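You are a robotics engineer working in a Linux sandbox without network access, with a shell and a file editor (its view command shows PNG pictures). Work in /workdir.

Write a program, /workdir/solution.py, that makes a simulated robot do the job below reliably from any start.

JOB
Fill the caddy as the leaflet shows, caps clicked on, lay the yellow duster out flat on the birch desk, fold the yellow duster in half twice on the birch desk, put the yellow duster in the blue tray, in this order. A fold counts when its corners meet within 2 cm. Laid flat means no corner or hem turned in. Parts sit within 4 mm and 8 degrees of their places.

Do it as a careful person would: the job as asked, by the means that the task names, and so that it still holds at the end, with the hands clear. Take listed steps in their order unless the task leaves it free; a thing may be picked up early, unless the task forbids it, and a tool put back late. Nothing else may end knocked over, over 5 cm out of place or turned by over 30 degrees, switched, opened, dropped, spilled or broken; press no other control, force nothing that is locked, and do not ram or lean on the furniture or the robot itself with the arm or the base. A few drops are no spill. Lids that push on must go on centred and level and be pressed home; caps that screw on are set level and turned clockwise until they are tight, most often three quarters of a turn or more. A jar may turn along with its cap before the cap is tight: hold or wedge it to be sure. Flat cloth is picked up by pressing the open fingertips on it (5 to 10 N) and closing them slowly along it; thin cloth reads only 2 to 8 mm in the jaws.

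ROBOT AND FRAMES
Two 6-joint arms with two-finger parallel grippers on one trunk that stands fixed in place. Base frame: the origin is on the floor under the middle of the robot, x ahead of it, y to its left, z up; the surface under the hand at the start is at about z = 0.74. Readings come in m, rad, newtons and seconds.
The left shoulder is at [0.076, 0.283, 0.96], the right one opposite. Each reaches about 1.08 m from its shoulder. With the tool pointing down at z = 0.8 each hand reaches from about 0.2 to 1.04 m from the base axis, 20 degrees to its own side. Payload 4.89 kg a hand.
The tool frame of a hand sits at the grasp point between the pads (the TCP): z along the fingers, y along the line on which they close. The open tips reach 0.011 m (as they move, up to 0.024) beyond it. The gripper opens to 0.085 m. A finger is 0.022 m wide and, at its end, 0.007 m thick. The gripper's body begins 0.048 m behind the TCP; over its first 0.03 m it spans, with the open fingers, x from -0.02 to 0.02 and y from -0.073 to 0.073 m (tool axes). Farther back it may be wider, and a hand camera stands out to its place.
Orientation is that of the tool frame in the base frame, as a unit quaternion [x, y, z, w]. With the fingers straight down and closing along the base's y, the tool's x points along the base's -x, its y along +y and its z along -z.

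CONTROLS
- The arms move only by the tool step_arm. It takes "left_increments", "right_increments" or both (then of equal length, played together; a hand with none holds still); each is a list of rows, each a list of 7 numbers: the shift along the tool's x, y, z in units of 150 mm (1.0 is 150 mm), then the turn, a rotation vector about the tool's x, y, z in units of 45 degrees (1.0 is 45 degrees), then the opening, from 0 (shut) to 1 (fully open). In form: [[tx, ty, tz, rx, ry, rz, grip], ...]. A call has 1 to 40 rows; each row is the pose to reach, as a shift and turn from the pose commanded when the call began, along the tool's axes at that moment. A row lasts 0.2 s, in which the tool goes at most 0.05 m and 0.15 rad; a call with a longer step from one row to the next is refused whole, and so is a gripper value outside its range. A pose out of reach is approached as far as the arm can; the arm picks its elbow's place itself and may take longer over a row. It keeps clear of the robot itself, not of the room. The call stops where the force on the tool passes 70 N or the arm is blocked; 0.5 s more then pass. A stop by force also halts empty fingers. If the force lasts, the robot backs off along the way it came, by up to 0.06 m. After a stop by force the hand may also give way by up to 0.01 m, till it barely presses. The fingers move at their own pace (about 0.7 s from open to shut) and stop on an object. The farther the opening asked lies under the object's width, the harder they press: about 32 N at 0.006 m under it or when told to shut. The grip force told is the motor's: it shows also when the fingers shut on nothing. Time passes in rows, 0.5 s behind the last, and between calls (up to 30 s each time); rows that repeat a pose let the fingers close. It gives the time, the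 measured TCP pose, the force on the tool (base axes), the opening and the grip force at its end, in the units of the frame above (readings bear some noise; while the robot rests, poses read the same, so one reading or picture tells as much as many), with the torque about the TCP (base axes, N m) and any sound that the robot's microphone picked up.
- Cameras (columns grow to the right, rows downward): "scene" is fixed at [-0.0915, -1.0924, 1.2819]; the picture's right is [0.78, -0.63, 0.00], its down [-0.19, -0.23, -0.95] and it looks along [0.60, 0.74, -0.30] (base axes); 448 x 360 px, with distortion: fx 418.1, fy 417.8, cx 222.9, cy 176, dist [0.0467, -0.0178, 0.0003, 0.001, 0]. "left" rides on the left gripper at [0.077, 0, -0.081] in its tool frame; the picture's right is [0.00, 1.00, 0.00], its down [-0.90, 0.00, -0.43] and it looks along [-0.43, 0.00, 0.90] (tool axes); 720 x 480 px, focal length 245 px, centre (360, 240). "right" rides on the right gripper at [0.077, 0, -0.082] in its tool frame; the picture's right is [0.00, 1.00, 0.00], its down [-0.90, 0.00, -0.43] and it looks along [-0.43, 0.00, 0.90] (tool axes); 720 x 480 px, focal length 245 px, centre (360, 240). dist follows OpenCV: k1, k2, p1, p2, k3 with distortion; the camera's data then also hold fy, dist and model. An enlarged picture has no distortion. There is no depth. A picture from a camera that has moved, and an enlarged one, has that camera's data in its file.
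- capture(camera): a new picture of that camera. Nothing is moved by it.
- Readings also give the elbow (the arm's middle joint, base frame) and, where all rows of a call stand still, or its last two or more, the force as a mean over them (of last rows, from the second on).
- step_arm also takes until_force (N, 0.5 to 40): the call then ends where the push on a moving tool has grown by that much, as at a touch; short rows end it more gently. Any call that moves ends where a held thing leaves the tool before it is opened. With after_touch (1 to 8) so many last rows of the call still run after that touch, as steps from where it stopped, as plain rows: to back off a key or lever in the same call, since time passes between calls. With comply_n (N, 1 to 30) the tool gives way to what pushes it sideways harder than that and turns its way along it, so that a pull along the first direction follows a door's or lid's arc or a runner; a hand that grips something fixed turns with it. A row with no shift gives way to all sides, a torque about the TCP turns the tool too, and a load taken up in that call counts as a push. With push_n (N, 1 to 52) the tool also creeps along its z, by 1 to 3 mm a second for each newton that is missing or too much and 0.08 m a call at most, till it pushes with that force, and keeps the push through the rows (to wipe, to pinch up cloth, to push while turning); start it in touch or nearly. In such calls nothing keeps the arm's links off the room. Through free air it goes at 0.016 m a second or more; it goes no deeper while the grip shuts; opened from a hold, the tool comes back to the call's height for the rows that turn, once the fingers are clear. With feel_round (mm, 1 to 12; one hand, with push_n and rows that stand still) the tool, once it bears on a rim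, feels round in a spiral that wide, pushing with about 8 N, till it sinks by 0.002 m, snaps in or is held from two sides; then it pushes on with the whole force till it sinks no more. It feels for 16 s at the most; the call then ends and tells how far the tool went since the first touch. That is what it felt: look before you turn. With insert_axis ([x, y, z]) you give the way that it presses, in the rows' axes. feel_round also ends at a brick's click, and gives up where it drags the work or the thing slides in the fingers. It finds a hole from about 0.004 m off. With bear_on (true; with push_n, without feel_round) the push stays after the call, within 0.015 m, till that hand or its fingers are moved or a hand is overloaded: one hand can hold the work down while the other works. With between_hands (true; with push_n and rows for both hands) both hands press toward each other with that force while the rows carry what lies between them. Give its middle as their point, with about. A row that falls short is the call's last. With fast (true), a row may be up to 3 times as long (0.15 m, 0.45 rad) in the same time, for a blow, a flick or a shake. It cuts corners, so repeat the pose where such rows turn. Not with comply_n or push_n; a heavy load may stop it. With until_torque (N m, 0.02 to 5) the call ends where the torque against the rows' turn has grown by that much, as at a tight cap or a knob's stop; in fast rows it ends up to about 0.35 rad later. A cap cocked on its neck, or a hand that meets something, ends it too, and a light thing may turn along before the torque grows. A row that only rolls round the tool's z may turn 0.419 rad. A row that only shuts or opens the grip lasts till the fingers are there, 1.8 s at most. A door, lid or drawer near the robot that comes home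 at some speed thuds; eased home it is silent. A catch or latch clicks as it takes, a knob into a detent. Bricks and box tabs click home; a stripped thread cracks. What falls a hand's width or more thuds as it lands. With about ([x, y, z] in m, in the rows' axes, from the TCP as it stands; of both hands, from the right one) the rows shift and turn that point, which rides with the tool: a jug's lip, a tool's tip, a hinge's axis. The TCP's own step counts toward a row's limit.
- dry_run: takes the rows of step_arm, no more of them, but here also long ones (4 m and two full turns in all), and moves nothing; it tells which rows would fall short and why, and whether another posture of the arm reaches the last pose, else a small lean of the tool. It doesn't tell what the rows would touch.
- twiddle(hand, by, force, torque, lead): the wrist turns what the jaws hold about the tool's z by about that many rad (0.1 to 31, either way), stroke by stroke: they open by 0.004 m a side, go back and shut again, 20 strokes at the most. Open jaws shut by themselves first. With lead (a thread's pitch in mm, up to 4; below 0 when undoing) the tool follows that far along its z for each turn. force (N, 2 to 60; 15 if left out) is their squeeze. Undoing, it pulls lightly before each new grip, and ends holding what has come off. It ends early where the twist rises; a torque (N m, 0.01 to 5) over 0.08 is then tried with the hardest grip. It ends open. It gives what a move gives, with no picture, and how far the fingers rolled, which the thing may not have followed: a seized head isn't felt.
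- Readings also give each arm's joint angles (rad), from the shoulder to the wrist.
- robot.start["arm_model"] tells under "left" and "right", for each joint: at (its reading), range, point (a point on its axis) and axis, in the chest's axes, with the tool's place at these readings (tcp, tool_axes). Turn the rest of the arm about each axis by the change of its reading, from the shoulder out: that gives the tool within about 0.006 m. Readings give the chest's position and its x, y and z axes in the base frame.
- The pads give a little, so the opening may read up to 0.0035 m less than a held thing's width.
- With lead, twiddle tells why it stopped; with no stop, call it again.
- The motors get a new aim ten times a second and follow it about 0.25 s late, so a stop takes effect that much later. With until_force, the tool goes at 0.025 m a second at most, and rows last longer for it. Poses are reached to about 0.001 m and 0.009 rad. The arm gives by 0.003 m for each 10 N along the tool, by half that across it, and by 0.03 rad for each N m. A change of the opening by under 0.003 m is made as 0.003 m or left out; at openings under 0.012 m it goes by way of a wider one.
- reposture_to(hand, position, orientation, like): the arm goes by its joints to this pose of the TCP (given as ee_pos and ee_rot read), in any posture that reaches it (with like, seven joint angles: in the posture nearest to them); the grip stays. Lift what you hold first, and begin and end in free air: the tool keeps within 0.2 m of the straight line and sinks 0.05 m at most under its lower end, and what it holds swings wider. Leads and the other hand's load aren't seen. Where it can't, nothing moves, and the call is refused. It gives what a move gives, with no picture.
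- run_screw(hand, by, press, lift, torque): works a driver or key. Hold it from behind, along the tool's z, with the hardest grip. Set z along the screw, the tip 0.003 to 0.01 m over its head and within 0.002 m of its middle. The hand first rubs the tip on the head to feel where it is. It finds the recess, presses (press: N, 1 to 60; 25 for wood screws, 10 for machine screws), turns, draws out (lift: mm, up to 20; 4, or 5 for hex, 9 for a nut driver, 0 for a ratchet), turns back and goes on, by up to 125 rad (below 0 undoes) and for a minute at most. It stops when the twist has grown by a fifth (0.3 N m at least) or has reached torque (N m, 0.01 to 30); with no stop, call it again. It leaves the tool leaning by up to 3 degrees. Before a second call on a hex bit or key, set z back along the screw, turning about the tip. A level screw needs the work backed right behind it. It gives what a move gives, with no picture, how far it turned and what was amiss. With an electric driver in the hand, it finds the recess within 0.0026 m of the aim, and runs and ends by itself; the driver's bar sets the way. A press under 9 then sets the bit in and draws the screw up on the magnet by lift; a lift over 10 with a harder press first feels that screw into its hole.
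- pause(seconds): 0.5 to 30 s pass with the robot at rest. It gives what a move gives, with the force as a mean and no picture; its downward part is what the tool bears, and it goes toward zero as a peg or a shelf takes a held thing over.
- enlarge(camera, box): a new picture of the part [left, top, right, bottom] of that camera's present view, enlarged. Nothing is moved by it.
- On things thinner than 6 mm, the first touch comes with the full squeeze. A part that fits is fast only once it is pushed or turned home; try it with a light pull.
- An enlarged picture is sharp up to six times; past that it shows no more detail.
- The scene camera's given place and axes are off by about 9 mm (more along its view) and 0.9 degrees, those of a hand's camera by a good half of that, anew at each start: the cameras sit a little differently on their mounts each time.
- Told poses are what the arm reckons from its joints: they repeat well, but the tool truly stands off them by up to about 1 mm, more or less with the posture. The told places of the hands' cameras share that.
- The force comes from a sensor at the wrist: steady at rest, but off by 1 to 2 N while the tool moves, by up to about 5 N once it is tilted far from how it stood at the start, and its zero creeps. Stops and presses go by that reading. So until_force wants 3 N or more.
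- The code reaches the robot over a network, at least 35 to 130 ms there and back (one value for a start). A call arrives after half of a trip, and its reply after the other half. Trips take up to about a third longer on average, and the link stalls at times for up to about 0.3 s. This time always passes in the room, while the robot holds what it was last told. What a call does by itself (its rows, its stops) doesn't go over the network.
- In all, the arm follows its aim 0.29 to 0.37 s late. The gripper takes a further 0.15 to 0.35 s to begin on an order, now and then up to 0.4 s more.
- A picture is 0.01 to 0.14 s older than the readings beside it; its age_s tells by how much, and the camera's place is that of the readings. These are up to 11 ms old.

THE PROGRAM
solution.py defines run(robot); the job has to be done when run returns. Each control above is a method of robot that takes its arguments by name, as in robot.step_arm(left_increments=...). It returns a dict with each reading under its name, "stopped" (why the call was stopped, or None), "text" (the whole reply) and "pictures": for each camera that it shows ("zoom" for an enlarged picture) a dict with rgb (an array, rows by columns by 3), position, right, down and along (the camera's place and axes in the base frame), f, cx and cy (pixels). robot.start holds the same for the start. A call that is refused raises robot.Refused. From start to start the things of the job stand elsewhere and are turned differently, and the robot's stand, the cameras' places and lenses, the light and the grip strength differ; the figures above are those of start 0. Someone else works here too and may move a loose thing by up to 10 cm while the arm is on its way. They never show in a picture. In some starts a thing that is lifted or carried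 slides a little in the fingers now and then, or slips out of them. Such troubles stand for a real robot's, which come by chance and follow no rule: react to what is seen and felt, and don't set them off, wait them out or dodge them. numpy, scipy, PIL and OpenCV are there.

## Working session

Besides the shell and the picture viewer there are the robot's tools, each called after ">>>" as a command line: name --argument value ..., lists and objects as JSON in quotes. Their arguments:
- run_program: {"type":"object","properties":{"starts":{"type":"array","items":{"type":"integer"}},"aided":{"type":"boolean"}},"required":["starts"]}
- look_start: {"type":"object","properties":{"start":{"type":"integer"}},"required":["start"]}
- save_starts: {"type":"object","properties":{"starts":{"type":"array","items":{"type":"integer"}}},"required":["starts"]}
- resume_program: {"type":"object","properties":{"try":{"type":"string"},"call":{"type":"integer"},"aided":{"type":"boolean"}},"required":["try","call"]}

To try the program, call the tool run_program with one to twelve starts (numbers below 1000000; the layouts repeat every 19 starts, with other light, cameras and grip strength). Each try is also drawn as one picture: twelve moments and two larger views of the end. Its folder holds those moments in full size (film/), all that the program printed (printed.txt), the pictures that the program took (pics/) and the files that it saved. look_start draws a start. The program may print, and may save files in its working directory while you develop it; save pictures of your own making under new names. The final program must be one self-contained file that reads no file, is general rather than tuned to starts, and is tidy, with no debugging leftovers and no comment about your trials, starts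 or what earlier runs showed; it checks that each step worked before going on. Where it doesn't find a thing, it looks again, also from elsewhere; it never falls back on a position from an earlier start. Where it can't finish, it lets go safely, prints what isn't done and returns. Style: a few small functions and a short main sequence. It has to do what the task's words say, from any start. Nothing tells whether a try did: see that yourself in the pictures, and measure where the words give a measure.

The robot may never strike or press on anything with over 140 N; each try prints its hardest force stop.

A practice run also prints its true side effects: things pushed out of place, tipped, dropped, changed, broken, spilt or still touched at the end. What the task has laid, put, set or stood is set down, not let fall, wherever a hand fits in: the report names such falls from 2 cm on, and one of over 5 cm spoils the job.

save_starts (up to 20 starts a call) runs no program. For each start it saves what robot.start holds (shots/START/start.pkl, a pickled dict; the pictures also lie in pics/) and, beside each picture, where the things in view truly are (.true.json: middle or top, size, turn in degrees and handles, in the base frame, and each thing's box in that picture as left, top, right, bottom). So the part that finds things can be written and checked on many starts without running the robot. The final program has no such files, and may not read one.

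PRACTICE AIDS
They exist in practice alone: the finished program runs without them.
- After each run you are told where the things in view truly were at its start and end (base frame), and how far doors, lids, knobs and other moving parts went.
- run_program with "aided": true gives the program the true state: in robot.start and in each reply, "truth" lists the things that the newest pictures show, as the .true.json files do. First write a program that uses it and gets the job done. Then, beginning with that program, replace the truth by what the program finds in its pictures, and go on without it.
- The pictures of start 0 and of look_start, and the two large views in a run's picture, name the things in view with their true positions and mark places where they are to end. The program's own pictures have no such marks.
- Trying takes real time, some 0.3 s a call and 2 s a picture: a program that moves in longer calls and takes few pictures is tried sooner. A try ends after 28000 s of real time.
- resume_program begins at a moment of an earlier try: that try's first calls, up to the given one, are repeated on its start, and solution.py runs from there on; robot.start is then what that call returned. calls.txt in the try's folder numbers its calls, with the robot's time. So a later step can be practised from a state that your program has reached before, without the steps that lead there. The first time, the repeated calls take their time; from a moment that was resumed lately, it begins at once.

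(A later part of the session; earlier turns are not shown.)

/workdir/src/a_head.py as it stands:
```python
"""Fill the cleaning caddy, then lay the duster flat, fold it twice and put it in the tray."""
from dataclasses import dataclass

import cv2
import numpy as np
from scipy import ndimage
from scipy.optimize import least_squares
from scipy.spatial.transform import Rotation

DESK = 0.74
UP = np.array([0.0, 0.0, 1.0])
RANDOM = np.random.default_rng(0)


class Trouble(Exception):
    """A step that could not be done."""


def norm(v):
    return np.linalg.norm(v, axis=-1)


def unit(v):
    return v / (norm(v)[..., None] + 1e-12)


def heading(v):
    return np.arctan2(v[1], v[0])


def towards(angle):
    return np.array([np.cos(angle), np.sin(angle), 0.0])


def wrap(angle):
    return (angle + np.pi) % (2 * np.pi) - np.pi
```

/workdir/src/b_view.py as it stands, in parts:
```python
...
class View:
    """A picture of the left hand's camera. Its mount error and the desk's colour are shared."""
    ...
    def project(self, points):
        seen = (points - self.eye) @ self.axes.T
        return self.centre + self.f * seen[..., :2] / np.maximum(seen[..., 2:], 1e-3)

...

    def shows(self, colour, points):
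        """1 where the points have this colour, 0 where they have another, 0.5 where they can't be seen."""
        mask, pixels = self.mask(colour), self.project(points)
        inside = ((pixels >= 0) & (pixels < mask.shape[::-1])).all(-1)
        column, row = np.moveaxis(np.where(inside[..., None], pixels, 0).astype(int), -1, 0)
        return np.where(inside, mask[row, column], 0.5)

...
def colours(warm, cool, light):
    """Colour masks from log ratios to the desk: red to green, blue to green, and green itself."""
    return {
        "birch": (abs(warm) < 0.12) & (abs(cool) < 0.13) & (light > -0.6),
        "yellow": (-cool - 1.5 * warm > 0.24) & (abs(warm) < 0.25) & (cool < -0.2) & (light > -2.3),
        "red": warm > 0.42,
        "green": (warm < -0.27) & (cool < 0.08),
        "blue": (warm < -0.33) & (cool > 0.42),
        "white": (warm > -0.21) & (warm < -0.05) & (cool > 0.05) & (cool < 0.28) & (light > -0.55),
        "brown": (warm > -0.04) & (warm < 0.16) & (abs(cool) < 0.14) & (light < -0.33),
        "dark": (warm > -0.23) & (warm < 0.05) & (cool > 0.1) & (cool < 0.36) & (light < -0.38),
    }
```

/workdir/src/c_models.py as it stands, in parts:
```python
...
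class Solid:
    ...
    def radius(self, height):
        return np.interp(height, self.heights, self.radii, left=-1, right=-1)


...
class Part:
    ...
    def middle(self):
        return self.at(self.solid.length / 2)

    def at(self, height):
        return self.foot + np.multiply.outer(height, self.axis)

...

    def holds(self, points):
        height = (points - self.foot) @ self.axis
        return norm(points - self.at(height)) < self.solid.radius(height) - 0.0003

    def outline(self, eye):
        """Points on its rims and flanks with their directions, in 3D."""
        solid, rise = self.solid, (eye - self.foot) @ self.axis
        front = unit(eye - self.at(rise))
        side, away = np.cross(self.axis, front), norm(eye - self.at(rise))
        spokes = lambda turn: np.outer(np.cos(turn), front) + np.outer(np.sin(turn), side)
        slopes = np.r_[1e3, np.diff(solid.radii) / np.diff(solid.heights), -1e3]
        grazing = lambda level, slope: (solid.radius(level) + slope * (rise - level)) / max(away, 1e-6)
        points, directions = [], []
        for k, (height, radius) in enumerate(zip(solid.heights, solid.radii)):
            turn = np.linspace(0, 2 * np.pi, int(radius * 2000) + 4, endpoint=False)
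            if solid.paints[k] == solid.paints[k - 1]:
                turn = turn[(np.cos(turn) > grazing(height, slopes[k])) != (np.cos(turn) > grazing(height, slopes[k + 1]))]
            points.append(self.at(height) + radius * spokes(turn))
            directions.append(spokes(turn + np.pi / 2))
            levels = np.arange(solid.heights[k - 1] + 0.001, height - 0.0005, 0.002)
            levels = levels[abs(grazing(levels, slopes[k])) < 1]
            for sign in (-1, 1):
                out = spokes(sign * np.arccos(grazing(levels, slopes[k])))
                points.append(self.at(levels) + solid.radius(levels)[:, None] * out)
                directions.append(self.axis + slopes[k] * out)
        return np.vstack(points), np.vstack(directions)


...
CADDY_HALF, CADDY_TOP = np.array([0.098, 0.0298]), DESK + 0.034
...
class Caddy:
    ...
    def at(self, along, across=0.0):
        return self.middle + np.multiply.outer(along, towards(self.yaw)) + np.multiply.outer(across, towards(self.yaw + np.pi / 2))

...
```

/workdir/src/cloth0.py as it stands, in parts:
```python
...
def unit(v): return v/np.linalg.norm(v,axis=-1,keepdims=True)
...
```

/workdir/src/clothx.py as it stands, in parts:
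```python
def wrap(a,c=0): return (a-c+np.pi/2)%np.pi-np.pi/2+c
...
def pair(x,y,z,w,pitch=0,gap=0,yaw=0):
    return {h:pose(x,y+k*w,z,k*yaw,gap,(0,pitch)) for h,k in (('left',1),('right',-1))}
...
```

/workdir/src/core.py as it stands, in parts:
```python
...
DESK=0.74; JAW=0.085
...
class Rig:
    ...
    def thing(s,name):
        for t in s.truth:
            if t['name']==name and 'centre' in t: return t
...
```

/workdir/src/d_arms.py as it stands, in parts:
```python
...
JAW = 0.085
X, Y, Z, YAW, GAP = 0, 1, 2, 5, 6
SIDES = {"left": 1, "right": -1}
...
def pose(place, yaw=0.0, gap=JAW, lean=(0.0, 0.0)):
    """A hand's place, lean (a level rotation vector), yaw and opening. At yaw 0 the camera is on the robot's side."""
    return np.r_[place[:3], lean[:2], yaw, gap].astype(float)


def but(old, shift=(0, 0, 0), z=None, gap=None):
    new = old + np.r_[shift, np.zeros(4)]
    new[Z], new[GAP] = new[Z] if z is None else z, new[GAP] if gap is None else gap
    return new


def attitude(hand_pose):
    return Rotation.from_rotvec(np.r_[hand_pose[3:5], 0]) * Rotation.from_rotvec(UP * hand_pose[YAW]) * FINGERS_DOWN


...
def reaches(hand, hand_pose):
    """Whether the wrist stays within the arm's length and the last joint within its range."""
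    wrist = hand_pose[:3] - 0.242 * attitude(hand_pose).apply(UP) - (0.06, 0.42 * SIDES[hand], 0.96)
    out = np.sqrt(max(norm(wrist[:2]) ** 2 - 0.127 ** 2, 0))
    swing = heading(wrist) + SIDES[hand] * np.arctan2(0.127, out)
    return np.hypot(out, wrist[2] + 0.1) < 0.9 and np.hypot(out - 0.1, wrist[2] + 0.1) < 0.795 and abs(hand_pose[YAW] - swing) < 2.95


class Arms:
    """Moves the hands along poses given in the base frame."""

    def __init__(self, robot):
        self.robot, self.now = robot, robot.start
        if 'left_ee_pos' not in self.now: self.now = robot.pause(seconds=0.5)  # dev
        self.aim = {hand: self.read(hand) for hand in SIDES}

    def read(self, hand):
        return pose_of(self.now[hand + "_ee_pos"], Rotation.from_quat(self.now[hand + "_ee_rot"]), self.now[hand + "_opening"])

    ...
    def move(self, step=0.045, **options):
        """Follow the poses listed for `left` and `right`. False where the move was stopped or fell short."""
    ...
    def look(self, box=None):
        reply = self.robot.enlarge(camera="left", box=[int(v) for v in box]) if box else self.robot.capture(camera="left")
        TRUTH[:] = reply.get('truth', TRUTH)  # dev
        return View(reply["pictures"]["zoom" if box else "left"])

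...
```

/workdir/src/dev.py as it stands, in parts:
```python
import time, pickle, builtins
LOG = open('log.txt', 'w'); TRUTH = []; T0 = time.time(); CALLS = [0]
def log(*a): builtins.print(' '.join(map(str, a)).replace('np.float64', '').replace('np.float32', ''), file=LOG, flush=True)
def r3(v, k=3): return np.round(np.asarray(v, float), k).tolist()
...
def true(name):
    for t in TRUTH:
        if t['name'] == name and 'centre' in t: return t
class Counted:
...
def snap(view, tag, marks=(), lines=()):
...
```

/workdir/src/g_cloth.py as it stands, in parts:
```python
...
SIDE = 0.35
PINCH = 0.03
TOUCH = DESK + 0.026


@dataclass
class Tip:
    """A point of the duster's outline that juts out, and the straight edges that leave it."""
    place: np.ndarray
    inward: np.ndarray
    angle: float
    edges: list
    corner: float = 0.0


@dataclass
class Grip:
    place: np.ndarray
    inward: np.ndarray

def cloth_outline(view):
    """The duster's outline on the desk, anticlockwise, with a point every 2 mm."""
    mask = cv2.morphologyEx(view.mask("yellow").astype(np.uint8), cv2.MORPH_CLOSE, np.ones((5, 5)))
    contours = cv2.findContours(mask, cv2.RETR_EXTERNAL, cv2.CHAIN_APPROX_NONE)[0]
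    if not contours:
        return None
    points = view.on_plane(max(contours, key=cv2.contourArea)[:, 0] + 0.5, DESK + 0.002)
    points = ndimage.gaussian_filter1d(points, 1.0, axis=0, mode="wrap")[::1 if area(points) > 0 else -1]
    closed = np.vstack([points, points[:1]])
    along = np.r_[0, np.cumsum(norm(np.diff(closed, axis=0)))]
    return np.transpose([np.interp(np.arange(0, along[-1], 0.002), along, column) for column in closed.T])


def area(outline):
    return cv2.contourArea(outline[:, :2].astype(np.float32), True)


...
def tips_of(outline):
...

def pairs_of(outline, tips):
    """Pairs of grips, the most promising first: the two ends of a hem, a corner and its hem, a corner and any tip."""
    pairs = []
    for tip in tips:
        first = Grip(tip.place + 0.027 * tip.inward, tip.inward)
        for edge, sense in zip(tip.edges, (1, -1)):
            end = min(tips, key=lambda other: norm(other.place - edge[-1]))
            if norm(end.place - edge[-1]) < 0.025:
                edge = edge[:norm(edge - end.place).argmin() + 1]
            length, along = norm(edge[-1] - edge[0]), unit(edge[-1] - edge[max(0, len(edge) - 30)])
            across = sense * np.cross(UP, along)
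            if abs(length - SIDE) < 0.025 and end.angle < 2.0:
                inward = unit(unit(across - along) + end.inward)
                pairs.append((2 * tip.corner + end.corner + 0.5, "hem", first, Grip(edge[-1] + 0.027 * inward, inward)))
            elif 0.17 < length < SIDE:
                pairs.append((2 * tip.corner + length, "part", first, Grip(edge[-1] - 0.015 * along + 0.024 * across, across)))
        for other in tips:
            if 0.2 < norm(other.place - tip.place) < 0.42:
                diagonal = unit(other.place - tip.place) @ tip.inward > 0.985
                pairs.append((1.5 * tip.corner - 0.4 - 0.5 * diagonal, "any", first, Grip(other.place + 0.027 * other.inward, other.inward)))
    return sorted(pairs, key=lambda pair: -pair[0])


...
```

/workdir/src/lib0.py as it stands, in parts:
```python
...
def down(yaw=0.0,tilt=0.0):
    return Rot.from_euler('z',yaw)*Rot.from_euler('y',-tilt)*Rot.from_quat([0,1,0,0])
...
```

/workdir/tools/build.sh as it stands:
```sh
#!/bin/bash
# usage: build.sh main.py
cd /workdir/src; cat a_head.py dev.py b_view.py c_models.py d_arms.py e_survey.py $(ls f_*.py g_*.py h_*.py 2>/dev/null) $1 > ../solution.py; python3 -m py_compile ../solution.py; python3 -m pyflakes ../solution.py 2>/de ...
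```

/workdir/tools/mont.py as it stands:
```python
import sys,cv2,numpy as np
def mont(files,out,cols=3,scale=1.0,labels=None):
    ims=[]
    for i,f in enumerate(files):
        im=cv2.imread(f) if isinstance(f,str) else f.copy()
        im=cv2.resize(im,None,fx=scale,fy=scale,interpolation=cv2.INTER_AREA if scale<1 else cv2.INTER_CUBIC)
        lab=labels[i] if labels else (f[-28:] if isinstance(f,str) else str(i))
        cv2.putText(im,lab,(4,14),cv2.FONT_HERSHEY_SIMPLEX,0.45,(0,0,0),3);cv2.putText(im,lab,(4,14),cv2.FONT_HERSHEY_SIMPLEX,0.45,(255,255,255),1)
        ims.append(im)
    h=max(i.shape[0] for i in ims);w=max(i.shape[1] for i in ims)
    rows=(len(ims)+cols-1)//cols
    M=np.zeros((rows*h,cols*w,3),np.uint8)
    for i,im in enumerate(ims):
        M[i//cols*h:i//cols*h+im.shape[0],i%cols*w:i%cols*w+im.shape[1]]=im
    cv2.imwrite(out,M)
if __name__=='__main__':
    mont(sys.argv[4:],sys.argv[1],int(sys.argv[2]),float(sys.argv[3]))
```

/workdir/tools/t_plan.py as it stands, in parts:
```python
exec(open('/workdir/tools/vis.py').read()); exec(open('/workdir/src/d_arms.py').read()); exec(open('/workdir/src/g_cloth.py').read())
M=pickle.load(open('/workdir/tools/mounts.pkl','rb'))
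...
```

```bash
cd /workdir && mkdir -p old && cp src/g_cloth.py old/g_cloth_009.py && mv src/cloth0.py src/clothx.py src/core.py src/e1.py src/e2.py src/e3.py src/e4.py src/lib0.py old/ && python3 - <<'E'
import re
p='src/d_arms.py'; s=open(p).read()
s=s.replace('''class Arms:''','''def hand_shape(gap):
    """Balls (x, y, z and radius, in the tool's frame) that cover the fingers, the gripper's body and its camera."""
    tip, inner = 0.024 - 0.013 * (gap / JAW) ** 2, gap / 2
    finger = [(x, inner + 0.004, z, 0.004) for x in (-0.007, 0, 0.007) for z in np.arange(tip - 0.004, -0.016, -0.006)]
    finger += [(x, inner + 0.01, tip - 0.042, 0.01) for x in (-0.005, 0.005)] + [(0, inner + 0.016, tip - 0.06, 0.017)]
    finger += [(0, y, -0.068, 0.02) for y in (0.012, 0.032, 0.053)]
    body = [(0, 0, z, 0.045) for z in (-0.122, -0.16, -0.2, -0.25)] + [(0.05, 0, -0.11, 0.025), (0.083, 0, -0.097, 0.03)]
    return np.vstack([finger, np.multiply(finger, (1, -1, 1, 1)), body])


def clearance(hand_pose, things):
    """The least distance from the hand to the things."""
    balls = hand_shape(hand_pose[GAP])
    centres = hand_pose[:3] + attitude(hand_pose).apply(balls[:, :3])
    return min([(thing.distance(centres) - balls[:, 3]).min() for thing in things], default=1.0)


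class Arms:''')
open(p,'w').write(s)
p='src/c_models.py'; s=open(p).read()
s=s.replace('''    def outline(self, eye):
        """Points on its rims''','''    def distance(self, points):
        height = (points - self.foot) @ self.axis
        levels = np.linspace(0, self.solid.length, 24)
        beside = np.maximum(norm(points - self.at(height))[:, None] - self.solid.radius(levels), 0)
        return np.hypot(beside, height[:, None] - levels).min(1)

    def outline(self, eye):
        """Points on its rims''')
s=s.replace('''    def holds(self, points):
        offset = (points - self.middle) @ np.array([towards(self.yaw), towards(self.yaw + np.pi / 2)]).T
        return (abs(offset) < CADDY_HALF).all(-1) & (points[..., 2] < self.middle[2] - 0.0005)
''','''    def beyond(self, points):
        """How far the points lie beyond its ends, its sides and its top."""
        offset = (points - self.middle) @ np.array([towards(self.yaw), towards(self.yaw + np.pi / 2), UP]).T
        return np.concatenate([abs(offset[..., :2]) - CADDY_HALF, offset[..., 2:]], -1)

    def holds(self, points):
        return (self.beyond(points) < (0, 0, -0.0005)).all(-1)

    def distance(self, points):
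        return norm(np.maximum(self.beyond(points), 0))
''')
open(p,'w').write(s)
p='src/b_view.py'; s=open(p).read()
s=s.replace('''        "yellow":''','''        "clutter": (cool > 0.13) | (abs(warm) > 0.3),
        "yellow":''')
s=s.replace('''    def shows(self''','''    def colours_at(self, points):
        return self.rgb[tuple(np.clip(self.project(points)[:, ::-1].astype(int), 0, np.array(self.rgb.shape[:2]) - 1).T)]

    def shows(self''')
open(p,'w').write(s)

p='src/g_cloth.py'; s=open(p).read()
head=s[:s.index('def pairs_of')]
head=head.replace('PINCH = 0.03\n','PINCH = 0.04\nINSET = 0.033\n')
head=head.replace('''def cloth_outline''','''@dataclass
class Lane:
    """The clear strip of desk on which the duster is worked, and the things that stand beside it."""
    middle: np.ndarray
    half: float
    things: list

    def admits(self, hand, hand_pose):
        return (abs(hand_pose[Y] - self.middle[Y]) < self.half - 0.02 and hand_pose[X] > 0.46
                and reaches(hand, but(hand_pose, z=0.84)) and clearance(hand_pose, self.things) > 0.005)


def cloth_outline''')
body='''def pairs_of(tips):
    """Pairs of grips, the most promising first: the two ends of a hem, a corner and its hem, a corner and any tip."""
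    pairs = []
    for tip in tips:
        first = Grip(tip.place + INSET * tip.inward, tip.inward)
        for edge, sense in zip(tip.edges, (1, -1)):
            end = min(tips, key=lambda other: norm(other.place - edge[-1]))
            if norm(end.place - edge[-1]) < 0.025:
                edge = edge[:norm(edge - end.place).argmin() + 1]
            length, along = norm(edge[-1] - edge[0]), unit(edge[-1] - edge[max(0, len(edge) - 30)])
            across = sense * np.cross(UP, along)
            if abs(length - SIDE) < 0.025 and end.angle < 2.0:
                inward = unit(unit(across - along) + end.inward)
                pairs.append((2 * tip.corner + end.corner + 0.5, "hem", first, Grip(edge[-1] + INSET * inward, inward)))
            elif 0.17 < length < SIDE:
                pairs.append((2 * tip.corner + length, "part", first, Grip(edge[-1] - 0.015 * along + 0.028 * across, across)))
        for other in tips:
            if 0.2 < norm(other.place - tip.place) < 0.42:
                diagonal = unit(other.place - tip.place) @ tip.inward > 0.985
                pairs.append((1.5 * tip.corner - 0.4 - 0.5 * diagonal, "any", first, Grip(other.place + INSET * other.inward, other.inward)))
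    return sorted(pairs, key=lambda pair: -pair[0])


def slant(poses):
    """The angle from the y axis to the line between the two hands."""
    return wrap(heading(poses["left"] - poses["right"]) - np.pi / 2)


def swung(poses, middle, z, yaw, width=None, lean=0.0):
    """The two hands moved as one, so that the line between them has this middle, height and slant."""
    half = (width or norm((poses["left"] - poses["right"])[:2])) / 2 * towards(yaw + np.pi / 2)
    return {hand: pose(np.r_[middle[:2], z] + SIDES[hand] * half, p[YAW] + yaw - slant(poses), p[GAP], (0, -lean))
            for hand, p in poses.items()}


def apart(poses):
    """The gap between the two hands and their cameras, seen from above."""
    left, right = ([p[:3], p[:3] + 0.065 * attitude(p).apply([1, 0, 0])] for p in poses.values())
    return min(norm((a - b)[:2]) for a in left for b in right) - 0.125


def under_forearm(hand, place, other):
    """Whether a hand at `other` would stand in the way of the arm that reaches to `place`."""
    forward, offset = unit((place - (0.06, 0.42 * SIDES[hand], 0)) * (1, 1, 0)), other - place
    return offset @ forward < 0.08 and -SIDES[hand] * np.cross(forward, offset)[2] < 0.11 + 0.05 * (offset @ forward < -0.05)


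def hands_for(lane, first, second, end_slant):
    """Poses of the two hands at two grips, from which they can swing to `end_slant`, and their grips; None if there are none."""
    options = []
    for grips in ((first, second), (second, first)):
        turn, choices = wrap(heading(grips[0].place - grips[1].place) - np.pi / 2), []
        for hand, grip, other in zip(SIDES, grips, grips[::-1]):
            yaws = (heading(grip.inward) + np.pi / 2) % np.pi + np.pi * np.arange(-2, 2)
            choices.append([p for y in yaws if lane.admits(hand, p := pose((*grip.place[:2], TOUCH + 0.003), y, PINCH))
                            and abs(y + end_slant - turn + SIDES[hand] * 0.45) < 2.65 and not under_forearm(hand, grip.place, other.place)])
        for left in choices[0]:
            for right in choices[1]:
                poses = {"left": left, "right": right}
                if abs(turn) < 1.75 and apart(poses) > 0:
                    worth = min(apart(poses), 0.06) - 0.1 * abs(turn) - 0.003 * (abs(left[YAW]) + abs(right[YAW]))
                    options.append((worth, poses, dict(zip(SIDES, grips))))
    return max(options, key=lambda option: option[0])[1:] if options else None


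def together(arms, steps, **options):
    return arms.move(**{hand: [step[hand] for step in steps] for hand in steps[0]}, **options)


def pinch(arms, poses, shifts, least=0.0011, push=8):
    """Press the open fingertips on the cloth and close them slowly, each hand shifting by its shift. True if all hold."""
    together(arms, [{hand: but(p, z=0.89) for hand, p in poses.items()}])
    for attempt in range(3):
        if not together(arms, [{h: but(p, z=0.8) for h, p in poses.items()}, poses]):
            return False
        start = {hand: arms.aim[hand] for hand in poses}
        together(arms, [{h: but(p, shifts[h] * p[GAP] / 2 * part, gap=p[GAP] * (1 - part)) for h, p in start.items()}
                        for part in (0, 0, *np.linspace(0, 1, 9), 1)], push_n=push)
        together(arms, [{hand: but(arms.aim[hand], 0.006 * UP) for hand in poses}])
        log('PINCH', attempt, [(h[0], arms.now[h + '_opening'], arms.now[h + '_grasp_force']) for h in poses])  # dev
        poses = {h: but(p, 0.006 * shifts[h], gap=p[GAP] + 0.008) for h, p in poses.items() if arms.now[h + "_opening"] < least}
        if not poses:
            return True
    return False


def let_go(arms, hands, sweeps=None, gap=PINCH):
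    """Open just over the cloth, stroke the pinched pleat out along the sweep, and rise."""
    here = {hand: arms.aim[hand] for hand in hands}
    sweeps = sweeps or {hand: np.zeros(3) for hand in hands}
    together(arms, [{h: but(p, sweeps[h] * part, gap=gap * min(1, 3.4 * part)) for h, p in here.items()}
                    for part in (0.1, 0.2, 0.3, 0.5, 0.75, 1)] + [{h: but(p, sweeps[h], z=0.89, gap=gap) for h, p in here.items()}])


def look_down(arms, middle):
    together(arms, [{hand: but(arms.aim[hand], z=max(arms.aim[hand][Z], 0.89)) for hand in SIDES},
                    {"left": pose((middle[X] - 0.02, middle[Y], 1.14)), "right": pose((0.5, middle[Y] - 0.4, 1.0), gap=PINCH)}])
    return arms.look([135, 0, 585, 300])


def find_lane(arms, things):
    """The widest clear strip of desk that both hands reach."""
    look_down(arms, (0.64, 0.05))
    across = np.arange(-0.35, 0.45, 0.004)
    grid = np.stack(np.meshgrid(across, np.arange(0.47, 0.82, 0.004), [DESK], indexing="ij"), -1)[:, :, 0, [1, 0, 2]]
    blocked = ndimage.binary_opening(arms.look().shows("clutter", grid) == 1, np.ones((3, 3))).any(1)
    room = ndimage.distance_transform_edt(np.r_[False, ~blocked[1:-1], False]) * 0.004
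    best = np.argmax(np.where(abs(across - 0.05) < 0.2, room, 0))
    log('lane', round(across[best], 3), room[best])  # dev
    return Lane(np.array([0.65, across[best], DESK]), room[best], things)


def trail_out(arms, lane, outline):
    """Lift the duster by one tip and trail it over the desk, so that its lowest corner comes to lie alone."""
    tips = sorted(tips_of(outline), key=lambda tip: 0.2 * tip.angle - tip.corner - 0.3 * RANDOM.random())
    grips = [Grip(tip.place + INSET * tip.inward, tip.inward) for tip in tips] + [Grip(outline.mean(0), towards(0))]
    for hand in SIDES:
        for grip in grips:
            for yaw in heading(grip.inward) % np.pi + np.array([-0.5, 0.5, -1.5]) * np.pi:
                if lane.admits(hand, start := pose((*grip.place[:2], TOUCH + 0.004), yaw, PINCH)):
                    if hand == "right":
                        arms.move(left=[pose((0.5, 0.5, 1.1))])
                    if pinch(arms, {hand: start}, {hand: grip.inward}):
                        way = (0.34, -0.11, 1.16), (0.34, -0.11, 1.05), (0.65, -0.1, 0.81), (0.8, 0.12, TOUCH + 0.012)
                        arms.move(**{hand: [but(arms.aim[hand], z=0.92)] + [
                            pose((x, lane.middle[Y] + SIDES[hand] * y, z), 0.0, 0.0) for x, y, z in way]})
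                    let_go(arms, [hand])
                    return towards(0.9 * SIDES[hand])
    raise Trouble("the duster lies where no hand can take it")


def spread(arms, lane, poses, grips, kind, side):
    """Lift the duster by two grips, let it hang free and draw it out over the desk. Gives the way it was drawn."""
    if not pinch(arms, poses, {hand: grip.inward for hand, grip in grips.items()}):
        return let_go(arms, SIDES)
    held = dict(arms.aim)
    centre, turn = (held["left"] + held["right"])[:2] / 2, slant(held)
    homeward = kind == "hem" and sum(grip.inward for grip in grips.values()) @ towards(turn) > 0
    top = np.array([0.84 if homeward else 0.35, lane.middle[Y] - 0.05 * side])
    together(arms, [swung(held, centre, 0.82, turn)] + [
        swung(held, centre + (top - centre) * part, 0.84 + 0.29 * min(1, 1.4 * part), turn * (1 - part), lean=0.75 * part * homeward)
        for part in (0.25, 0.5, 0.75, 1, 1, 1)])
    width = norm(arms.aim["left"][:2] - arms.aim["right"][:2])
    if kind == "any":
        together(arms, [swung(held, top, 1.13, 0, min(0.44, width + 0.12))], step=0.004, until_force=3)
        width = norm(arms.aim["left"][:2] - arms.aim["right"][:2]) - 0.006
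    log('HANG', kind, homeward, round(width, 3), [(arms.now[h + '_opening'], arms.now[h + '_grasp_force'], arms.now[h + '_contact_force']) for h in SIDES], true('yellow duster') and true('yellow duster')['own_corners'])  # dev
    yaw = side * max(0.3, np.arccos(min(1, 0.29 / width)))
    drawn = towards(yaw + np.pi * homeward)
    end = lane.middle + (np.sign(drawn[X]) * (SIDE / 2 - 0.022 - abs(np.sin(yaw)) * width / 3), 0, 0)
    together(arms, [swung(held, top, 1.09, 0, width, 0.75 * homeward), swung(held, end - 0.1 * drawn, 0.82, yaw, width),
                    swung(held, end, TOUCH + 0.005, yaw, width)])
    let_go(arms, SIDES, {hand: 0.03 * unit(SIDES[hand] * towards(yaw + np.pi / 2) * abs(grip.inward @ towards(turn + np.pi / 2))
                                           + drawn * abs(grip.inward @ towards(turn))) for hand, grip in grips.items()})
    return drawn


def corners_of(outline):
    """The corners of a four-sided outline, where the lines of its sides cross, and how far the outline stays from each."""
    rough = cv2.boxPoints(cv2.minAreaRect(outline[:, :2].astype(np.float32)))
    marks = np.sort([norm(outline[:, :2] - corner).argmin() for corner in rough])
    lines = []
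    for start, end in zip(marks, np.r_[marks[1:], marks[0] + len(outline)]):
        side = outline[np.linspace(start, end, 41)[3:-3].astype(int) % len(outline), :2]
        normal = np.linalg.svd(side - side.mean(0))[2][1]
        lines.append(np.r_[normal, -normal @ side.mean(0)])
    crossings = np.cross(np.roll(lines, 1, 0), lines)
    corners = np.c_[crossings[:, :2] / (crossings[:, 2:] + 1e-9), np.full(4, outline[0, Z])]
    return corners, norm(outline[:, None] - corners).min(0)


def is_sheet(outline, length, width, slack):
    """Whether the outline is that of a rectangle of this size with its corners out."""
    corners, missing = corners_of(outline)
    sides = norm(corners - np.roll(corners, 1, 0))
    sides = np.roll(sides, -sides.argmax())
    log('sheet', r3(sides), r3(missing), round(area(outline) / length / width, 3), r3(corners[:, :2]))  # dev
    return (abs(sides - (length, width) * 2).max() < slack and missing.max() < slack
            and abs(area(outline) / (length * width) - 1) < slack / width)


def see_cloth(arms, lane):
    for shift in ((0, 0, 0), (-0.1, 0.2, 0), (-0.1, -0.2, 0)):
        view = look_down(arms, lane.middle + shift)
        outline = cloth_outline(view)
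        d = true('yellow duster'); SEEN[0] += 1; snap(view, f'look{SEEN[0]}'); log('LOOK', SEEN[0], 'call', CALLS[0], 't', arms.now['t'], d and (d['lies_open'], d['top_z'], d['own_corners']))  # dev
        if outline is not None:
            return outline
    raise Trouble("the duster wasn't found")


def lay_flat(arms, lane):
    """Spread the duster again and again till it lies open. Gives its outline."""
    drawn = None
    for attempt in range(12):
        outline = see_cloth(arms, lane)
        if is_sheet(outline, SIDE, SIDE, 0.014):
            return outline
        tips, plan = tips_of(outline), None
        log('  tips', [(r3(t.place[:2]), round(np.degrees(t.angle)), round(t.corner, 2)) for t in tips])  # dev
        if drawn is not None and tips:
            min(tips, key=lambda tip: tip.place @ drawn).corner += 0.4
            for worth, kind, first, second in pairs_of(tips):
                side = 0 if kind == "hem" else np.sign((first.place - second.place)[Y])
                if worth > 0.3 and (plan := hands_for(lane, first, second, 0.4 * side)):
                    log('  pair', round(worth, 2), kind, r3(first.place[:2]), r3(second.place[:2]))  # dev
                    break
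        drawn = spread(arms, lane, *plan, kind, side) if plan else trail_out(arms, lane, outline)
    raise Trouble("the duster didn't come to lie flat")


def fold(arms, lane, outline, length, end_slant, least):
    """Pinch the duster at both ends of its middle line, lift it so that the halves hang together, and draw it down."""
    corners, _ = corners_of(outline)
    middles, sides = (corners + np.roll(corners, 1, 0)) / 2, corners - np.roll(corners, 1, 0)
    for k in sorted((0, 1), key=lambda k: abs(sides[k, Y]) if length == SIDE else -norm(sides[k])):
        crease = unit(middles[k + 2] - middles[k])
        grips = [Grip(middles[j] + sense * 0.013 * crease, unit(sides[j])) for j, sense in ((k, 1), (k + 2, -1))]
        plan = hands_for(lane, *grips, end_slant)
        break
    if not plan:
        return False
    if pinch(arms, plan[0], {hand: np.zeros(3) for hand in SIDES}, least):
        held, drawn = dict(arms.aim), towards(end_slant)
        centre, width = (held["left"] + held["right"]) / 2, norm((held["left"] - held["right"])[:2]) - 0.004
        end, start = lane.middle + 0.08 * drawn, lane.middle - 0.15 * drawn
        together(arms, [swung(held, centre, 0.97, slant(held), width)] + [
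            swung(held, centre[:3] + (start - centre[:3]) * part, 0.97, slant(held) + (end_slant - slant(held)) * part, width)
            for part in (0.25, 0.5, 0.75, 1, 1, 1)], step=0.03)
        log('HANG', [(arms.now[h + '_opening'], arms.now[h + '_grasp_force'], arms.now[h + '_contact_force']) for h in SIDES], true('yellow duster') and true('yellow duster')['own_corners'])  # dev
        together(arms, [swung(held, start + 0.02 * drawn, 0.935, end_slant, width), swung(held, end - 0.05 * drawn, 0.8, end_slant, width),
                        swung(held, end, TOUCH + 0.008, end_slant, width)], step=0.03)
        log('LAID', true('yellow duster') and true('yellow duster')['own_corners'])  # dev
    let_go(arms, SIDES, gap=0.02)
    return True


'''
open(p,'w').write(head+body)
s=open('src/dev.py').read().replace('CALLS = [0]','CALLS = [0]; SEEN = [-1]'); open('src/dev.py','w').write(s)
E
cat > src/x2.py <<'E'
def run(robot):
    arms = Arms(Counted(robot))
    View.mount, View.birch = np.array([0.0050327, -0.00147472, -0.0027848, -0.00075358, -0.00411312, -0.00238079]), np.array([175., 155.4, 122.4])
    lane = find_lane(arms, [])
    outline = see_cloth(arms, lane); log(is_sheet(outline, SIDE, SIDE, 0.014))
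    log(fold(arms, lane, outline, SIDE, -1.35, 0.0011))
    outline = see_cloth(arms, lane); log(is_sheet(outline, SIDE, SIDE / 2, 0.014))
    log(fold(arms, lane, outline, SIDE / 2, 0.0, 0.0011))
    outline = see_cloth(arms, lane); log(is_sheet(outline, SIDE / 2, SIDE / 2, 0.014))
E
tools/build.sh x2.py
```

```text
(no output)
```

>>> resume_program --try "009_start0" --call 51 --aided true

```text
start 0: the program ran to its end; ended at 165 s after 23 calls; force stops 0; side effects: none; picture: runs/010_start0/film.png
truly, at the start (base frame, m): cleaning caddy middle [0.747, 0.487, 0.757], turned -83.0 degrees; mister bottle middle [0.485, 0.463, 0.799], turned -169.0 degrees; swab tube middle [0.562, 0.533, 0.786], turned -172.0 degrees; dusting brush middle [0.597, 0.462, 0.802], turned -90.0 degrees; air blower middle [0.691, 0.528, 0.784], turned 111.0 degrees; mister cap middle [0.477, 0.529, 0.76], turned -55.0 degrees; tube cap middle [0.458, 0.399, 0.755], turned -103.0 degrees; yellow duster middle [0.721, 0.159, 0.758], its own corners [[0.677, 0.141, 0.741], [0.635, 0.211, 0.764], [0.811, 0.152, 0.744], [0.834, 0.077, 0.742]], 21% lying open; blue tray top [0.586, -0.22, 0.744], turned -91.0 degrees; blue tray middle [0.586, -0.22, 0.754], turned -91.0 degrees; bottle board middle [0.549, 0.462, 0.754], turned -90.0 degrees
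truly, at the end (base frame, m): cleaning caddy middle [0.747, 0.487, 0.757], turned -83.0 degrees; mister bottle middle [0.485, 0.463, 0.799], turned -169.0 degrees; swab tube middle [0.562, 0.533, 0.786], turned -172.0 degrees; dusting brush middle [0.597, 0.462, 0.802], turned -90.0 degrees; air blower middle [0.691, 0.528, 0.784], turned 111.0 degrees; mister cap middle [0.477, 0.529, 0.76], turned -55.0 degrees; tube cap middle [0.458, 0.399, 0.755], turned -103.0 degrees; yellow duster middle [0.655, 0.138, 0.744], its own corners [[0.566, 0.223, 0.75], [0.571, 0.22, 0.746], [0.572, 0.222, 0.743], [0.59, 0.229, 0.741]], 26% lying open; birch desk top [0.799, 0.137, 0.74], turned 90.0 degrees; blue tray top [0.586, -0.22, 0.744], turned -91.0 degrees; blue tray middle [0.586, -0.22, 0.754], turned -91.0 degrees
```

```bash
cd /workdir && cut -c1-250 runs/010_start0/log.txt | grep -v "  #" ; grep -E "stopped|short|clear" runs/010_start0/log.txt | cut -c1-300; tail -12 runs/010_start0/log.txt | cut -c1-200; python3 - <<'E'
import sys,glob,cv2; sys.path.insert(0,'tools')
from mont import mont
F=sorted(glob.glob('runs/010_start0/film/*'))
mont([cv2.imread(f'runs/010_start0/look{k}.jpg')[40:440,40:680] for k in range(3)]+[cv2.imread(f) for f in F[-6:]],'view/m.png',3,0.85)
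E
```

```text
lane 0.134 0.228
LOOK 0 call 5 t 108.0 (0.99, 0.754, [[0.469, -0.021, 0.741], [0.82, -0.029, 0.741], [0.826, 0.319, 0.744], [0.487, 0.33, 0.754]])
sheet [0.356, 0.353, 0.355, 0.353] [0.004, 0.007, 0.006, 0.008] 1.02 [[0.463, -0.016], [0.819, -0.034], [0.832, 0.319], [0.477, 0.338]]
True
PINCH 0 [('l', 0.0024, 31.5), ('r', 0.0024, 31.8)]
HANG [(0.0024, 31.4, [0.3, 0.0, -0.4]), (0.0024, 31.5, [-0.2, -0.8, 0.4])] [[0.446, 0.237, 0.779], [0.451, 0.236, 0.782], [0.793, 0.305, 0.783], [0.785, 0.324, 0.783]]
LAID [[0.462, 0.175, 0.75], [0.465, 0.171, 0.745], [0.812, 0.243, 0.741], [0.803, 0.248, 0.756]]
True
LOOK 1 call 14 t 134.3 (0.51, 0.756, [[0.462, 0.175, 0.75], [0.465, 0.171, 0.744], [0.812, 0.244, 0.741], [0.803, 0.248, 0.756]])
sheet [0.356, 0.179, 0.356, 0.18] [0.001, 0.001, 0.008, 0.004] 1.041 [[0.497, 0.007], [0.845, 0.082], [0.806, 0.258], [0.458, 0.181]]
True
PINCH 0 [('l', 0.0043, 31.4), ('r', 0.0053, 7.4)]
HANG [(0.0043, 31.5, [-0.3, 0.5, -0.3]), (0.0053, 7.4, [0.5, -0.6, 0.0])] [[0.492, 0.219, 0.779], [0.495, 0.212, 0.781], [0.512, 0.215, 0.777], [0.529, 0.218, 0.79]]
LAID [[0.565, 0.223, 0.75], [0.57, 0.22, 0.746], [0.571, 0.222, 0.743], [0.589, 0.229, 0.741]]
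True
LOOK 2 call 23 t 165.2 (0.26, 0.766, [[0.566, 0.223, 0.75], [0.571, 0.22, 0.746], [0.572, 0.222, 0.743], [0.59, 0.229, 0.741]])
sheet [0.184, 0.182, 0.181, 0.179] [0.003, 0.001, 0.003, 0.003] 1.076 [[0.56, 0.046], [0.741, 0.043], [0.749, 0.222], [0.565, 0.228]]
True
HANG [(0.0043, 31.5, [-0.3, 0.5, -0.3]), (0.0053, 7.4, [0.5, -0.6, 0.0])] [[0.492, 0.219, 0.779], [0.495, 0.212, 0.781], [0.512, 0.215, 0.777], [0.529, 0.218, 0.79]]
  #20 t=157.7 re=753 l n=11 aim=[0.73, 0.209, 0.774, 0.0, -0.0, -1.566, 0.0] d=[-0.2, -0.0, -1.8] F=[-0.9, -0.6, 5.4] op=0.0048 gf=31.8 
  #20 t=157.7 re=753 r n=11 aim=[0.73, 0.059, 0.774, 0.0, -0.0, 1.559, 0.0] d=[-1.1, -0.4, -4.0] F=[-0.1, -0.8, 1.9] op=0.0036 gf=31.7 
LAID [[0.565, 0.223, 0.75], [0.57, 0.22, 0.746], [0.571, 0.222, 0.743], [0.589, 0.229, 0.741]]
  #21 t=161.3 re=777 l n=9 aim=[0.73, 0.209, 0.89, 0.0, 0.0, -1.566, 0.02] d=[-1.2, -0.3, -3.9] F=[0.2, 0.0, -0.4] op=0.0199 gf=0.0 
  #21 t=161.3 re=777 r n=9 aim=[0.73, 0.059, 0.89, 0.0, 0.0, 1.559, 0.02] d=[-0.3, 0.0, -4.8] F=[-0.1, 0.3, -0.2] op=0.0204 gf=0.0 
True
  #22 t=165.2 re=782 l n=12 aim=[0.63, 0.134, 1.14, 0.0, 0.0, 0.0, 0.085] d=[0.3, 1.0, -3.1] F=[0.4, -0.2, -0.1] op=0.0852 gf=0.0 
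  #22 t=165.2 re=782 r n=12 aim=[0.5, -0.266, 1.0, 0.0, 0.0, 0.0, 0.04] d=[2.8, -0.6, -3.3] F=[-0.7, -0.8, -0.3] op=0.0404 gf=0.0 
LOOK 2 call 23 t 165.2 (0.26, 0.766, [[0.566, 0.223, 0.75], [0.571, 0.22, 0.746], [0.572, 0.222, 0.743], [0.59, 0.229, 0.741]])
sheet [0.184, 0.182, 0.181, 0.179] [0.003, 0.001, 0.003, 0.003] 1.076 [[0.56, 0.046], [0.741, 0.043], [0.749, 0.222], [0.565, 0.228]]
True
```

View /workdir/view/m.png

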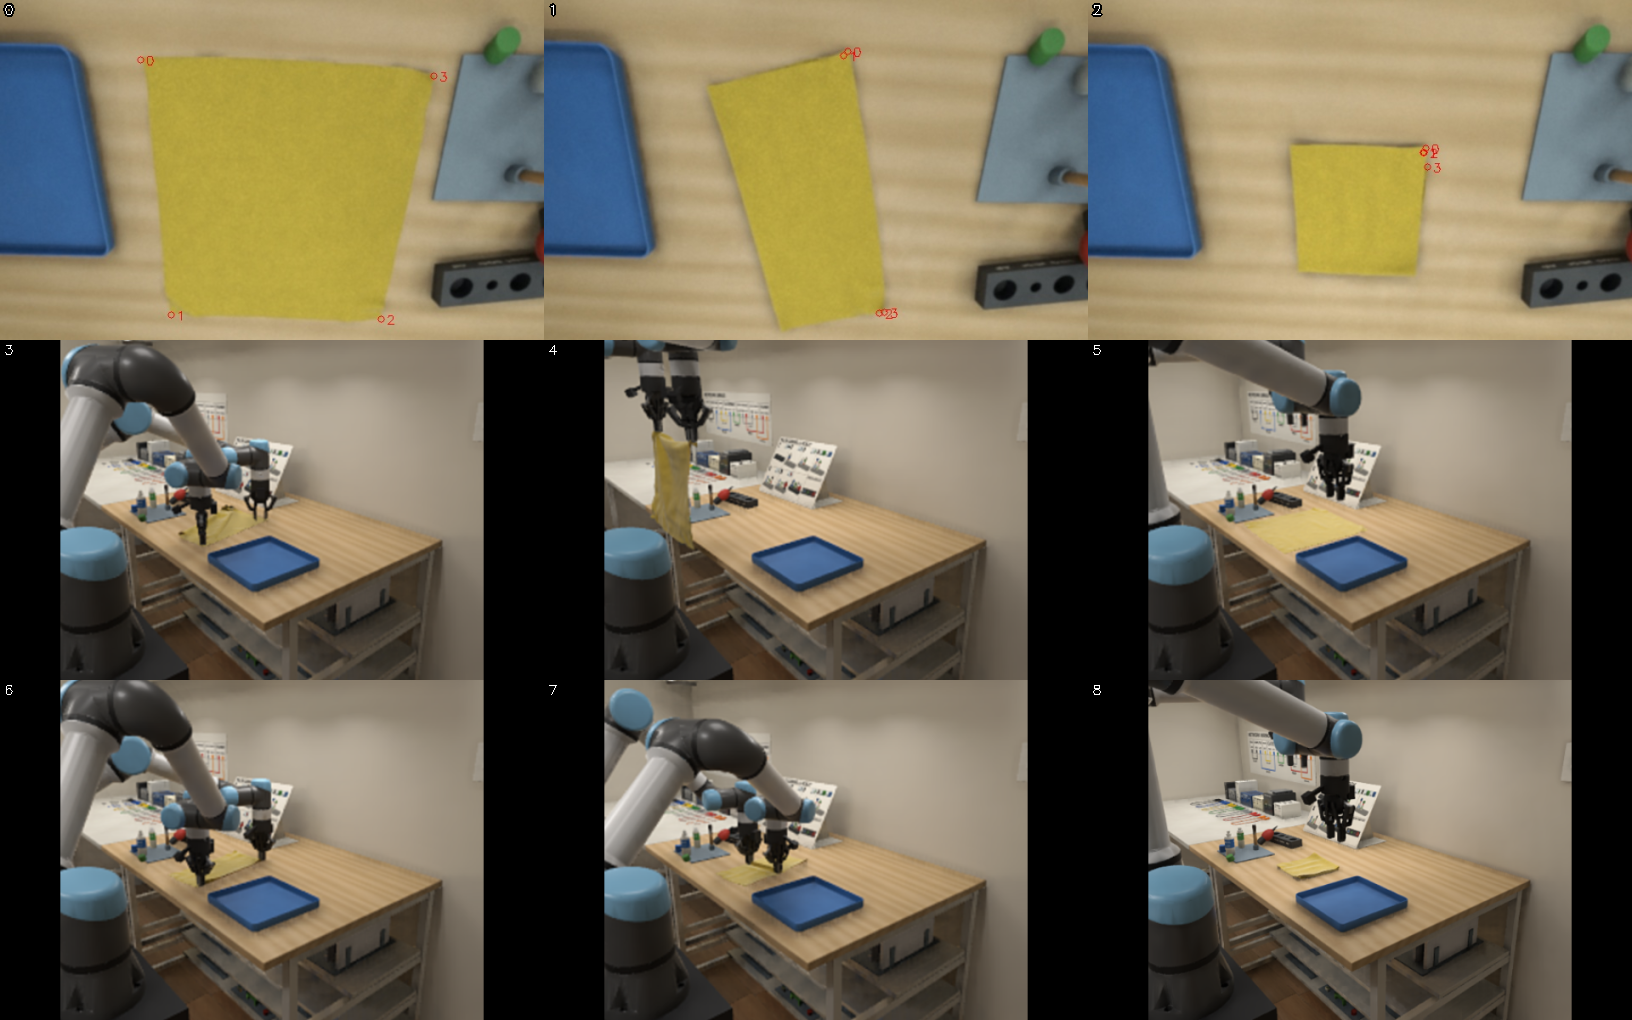

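```bash
cd /workdir && for s in 0 1 2 3 6 7 8 10 12 16 17; do grep -h "^LOOK" runs/009_start$s/log.txt | python3 -c "
import sys,re,numpy as np
out=[]
for l in sys.stdin:
    m=re.search(r'\(([\d.]+), [\d.]+, (\[\[.*?\]\])\)',l)
    if m and float(m.group(1))>0.8:
        c=np.array(eval(m.group(2))); out.append(l.split()[1]+':'+' '.join(('n' if p[0]<0.65 else 'F')+str(round(p[2]*1000-740)) for p in c))
print($s,' | '.join(out))"; done; python3 - <<'E'
import sys,glob,cv2,numpy as np; sys.path.insert(0,'tools')
from mont import mont
F=sorted(glob.glob('runs/010_start0/pics/*zoom*.png')); print(F)
ims=[]
a=cv2.imread(F[-3]); print(a.shape)
for (x,y) in ((210,110),(550,130),(245,410),(490,415)):
    c=a[y-45:y+45,x-60:x+60].astype(float); c=np.clip((c-c.mean())*1.5+128,0,255).astype(np.uint8); ims.append(cv2.resize(c,None,fx=4,fy=4,interpolation=cv2.INTER_CUBIC))
mont(ims,'view/m.png',2,1)
E
```

```text
0 2:n1 F1 F4 n14 | 3:F3 n14 n1 F8 | 4:n1 F3 F16 n8 | 5:F3 n1 n1 F6 | 6:F8 n1 n1 F17
1 2:F3 F27 n1 n1 | 3:n1 n1 F2 F3 | 4:F5 F4 n1 n1 | 5:F15 F8 n1 n1 | 6:n6 n1 F2 F3
2 3:n2 n2 F8 F3 | 4:F4 F11 n1 n1 | 5:n1 n2 F7 F12 | 6:F5 F13 n2 n1
3 4:n2 F3 F3 n1 | 5:F2 n1 n1 F3 | 6:n1 F3 F3 n2
6 3:n1 n5 F2 F3 | 4:F3 F9 n1 n1 | 5:n1 n4 F3 F3 | 6:F2 F3 n1 n1
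7 4:F8 n35 n1 F3 | 5:n12 F30 F7 n1 | 6:F10 n25 n1 F3
8 3:n3 F3 F1 n1 | 4:F3 n1 n1 F3 | 5:n1 F3 F7 n2 | 6:n1 F2 F6 n2
10 3:n4 F3 F19 n3 | 4:F2 n1 n9 F14 | 5:F20 n1 n11 F19 | 6:n1 F3 F4 n1
12 4:F9 F3 n1 n3 | 5:n1 n1 F3 F3 | 6:F2 F9 n7 n1
16 5:n1 n1 F9 F3 | 6:F2 F16 n1 n1
17 3:F1 n1 n11 F3 | 4:n1 F3 F1 n1 | 5:F2 n1 n6 F3 | 6:n1 F3 F3 n1
['runs/010_start0/pics/068_zoom.png', 'runs/010_start0/pics/072_zoom.png', 'runs/010_start0/pics/084_zoom.png', 'runs/010_start0/pics/095_zoom.png']
(480, 720, 3)
```

View /workdir/view/m.png

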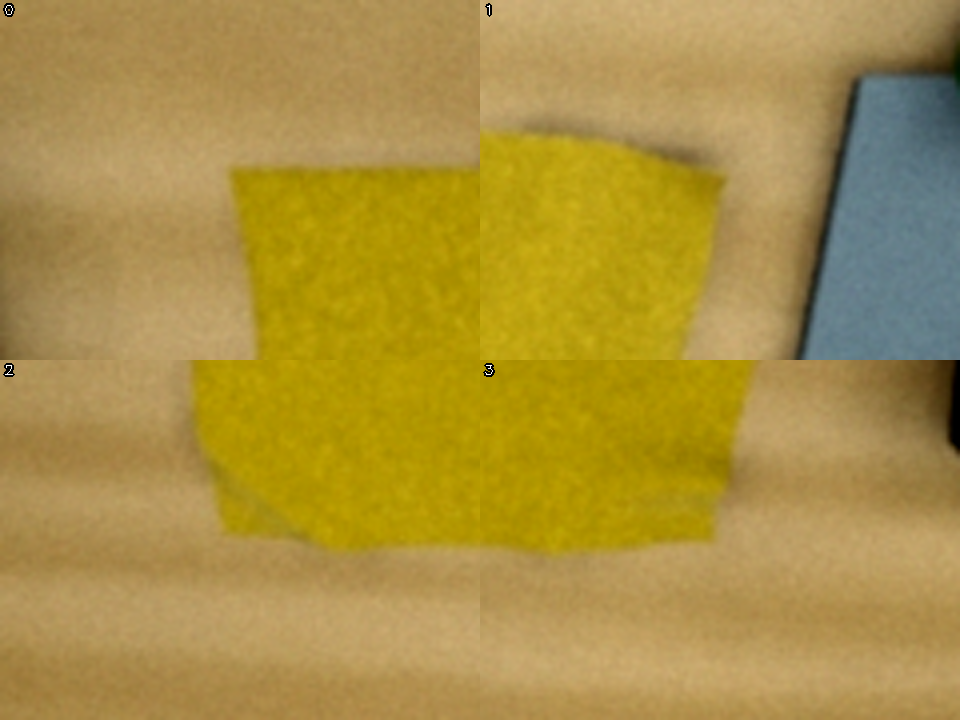

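```bash
cd /workdir && cat > src/x2.py <<'E'
def smooth(arms, lane, outline, push=4):
    corners, _ = corners_of(outline)
    for k in (0, 1):
        grips = [Grip(corners[j] + 0.075 * unit(corners[i] - corners[j]), unit(corners[i] - corners[j])) for j, i in ((k, k + 2), (k + 2, k))]
        poses, grips = hands_for(lane, *grips, 0)
        poses = {h: but(p, gap=0) for h, p in poses.items()}
        together(arms, [{h: but(p, z=z) for h, p in poses.items()} for z in (0.89, 0.8, TOUCH + 0.002)])
        together(arms, [{h: but(p, -grips[h].inward * d, z=TOUCH + 0.002) for h, p in poses.items()} for d in (0, 0, 0, 0.085)], step=0.008, push_n=push)
        together(arms, [{h: but(arms.aim[h], z=0.89) for h in poses}])
        log('SMOOTH', true('yellow duster') and true('yellow duster')['own_corners'])

def run(robot):
    arms = Arms(Counted(robot))
    View.mount, View.birch = np.array([0.0050327, -0.00147472, -0.0027848, -0.00075358, -0.00411312, -0.00238079]), np.array([175., 155.4, 122.4])
    lane = Lane(np.array([0.65, 0.134, DESK]), 0.228, [])
    outline = see_cloth(arms, lane); log(is_sheet(outline, SIDE, SIDE, 0.014))
    smooth(arms, lane, outline)
    outline = see_cloth(arms, lane); log(is_sheet(outline, SIDE, SIDE, 0.014))
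E
tools/build.sh x2.py
```

```text
(no output)
```

>>> resume_program --try "009_start0" --call 51 --aided true

```text
start 0: the program ran to its end; ended at 126 s after 10 calls; force stops 0; side effects: none; picture: runs/011_start0/film.png
truly, at the start (base frame, m): cleaning caddy middle [0.747, 0.487, 0.757], turned -83.0 degrees; mister bottle middle [0.485, 0.463, 0.799], turned -169.0 degrees; swab tube middle [0.562, 0.533, 0.786], turned -172.0 degrees; dusting brush middle [0.597, 0.462, 0.802], turned -90.0 degrees; air blower middle [0.691, 0.528, 0.784], turned 111.0 degrees; mister cap middle [0.477, 0.529, 0.76], turned -55.0 degrees; tube cap middle [0.458, 0.399, 0.755], turned -103.0 degrees; yellow duster middle [0.721, 0.159, 0.758], its own corners [[0.677, 0.141, 0.741], [0.635, 0.211, 0.764], [0.811, 0.152, 0.744], [0.834, 0.077, 0.742]], 21% lying open; blue tray top [0.586, -0.22, 0.744], turned -91.0 degrees; blue tray middle [0.586, -0.22, 0.754], turned -91.0 degrees; bottle board middle [0.549, 0.462, 0.754], turned -90.0 degrees
truly, at the end (base frame, m): cleaning caddy middle [0.747, 0.487, 0.757], turned -83.0 degrees; mister bottle middle [0.485, 0.464, 0.799], turned -169.0 degrees; swab tube middle [0.562, 0.534, 0.786], turned -172.0 degrees; dusting brush middle [0.597, 0.462, 0.802], turned -90.0 degrees; air blower middle [0.691, 0.528, 0.784], turned 111.0 degrees; mister cap middle [0.477, 0.53, 0.76], turned -55.0 degrees; tube cap middle [0.457, 0.4, 0.755], turned -103.0 degrees; yellow duster middle [0.639, 0.204, 0.742], its own corners [[0.467, 0.048, 0.741], [0.8, 0.02, 0.741], [0.822, 0.355, 0.743], [0.493, 0.368, 0.752]], 87% lying open; birch desk top [0.799, 0.137, 0.74], turned 90.0 degrees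; blue tray top [0.586, -0.22, 0.744], turned -91.0 degrees; blue tray middle [0.586, -0.22, 0.754], turned -91.0 degrees
```

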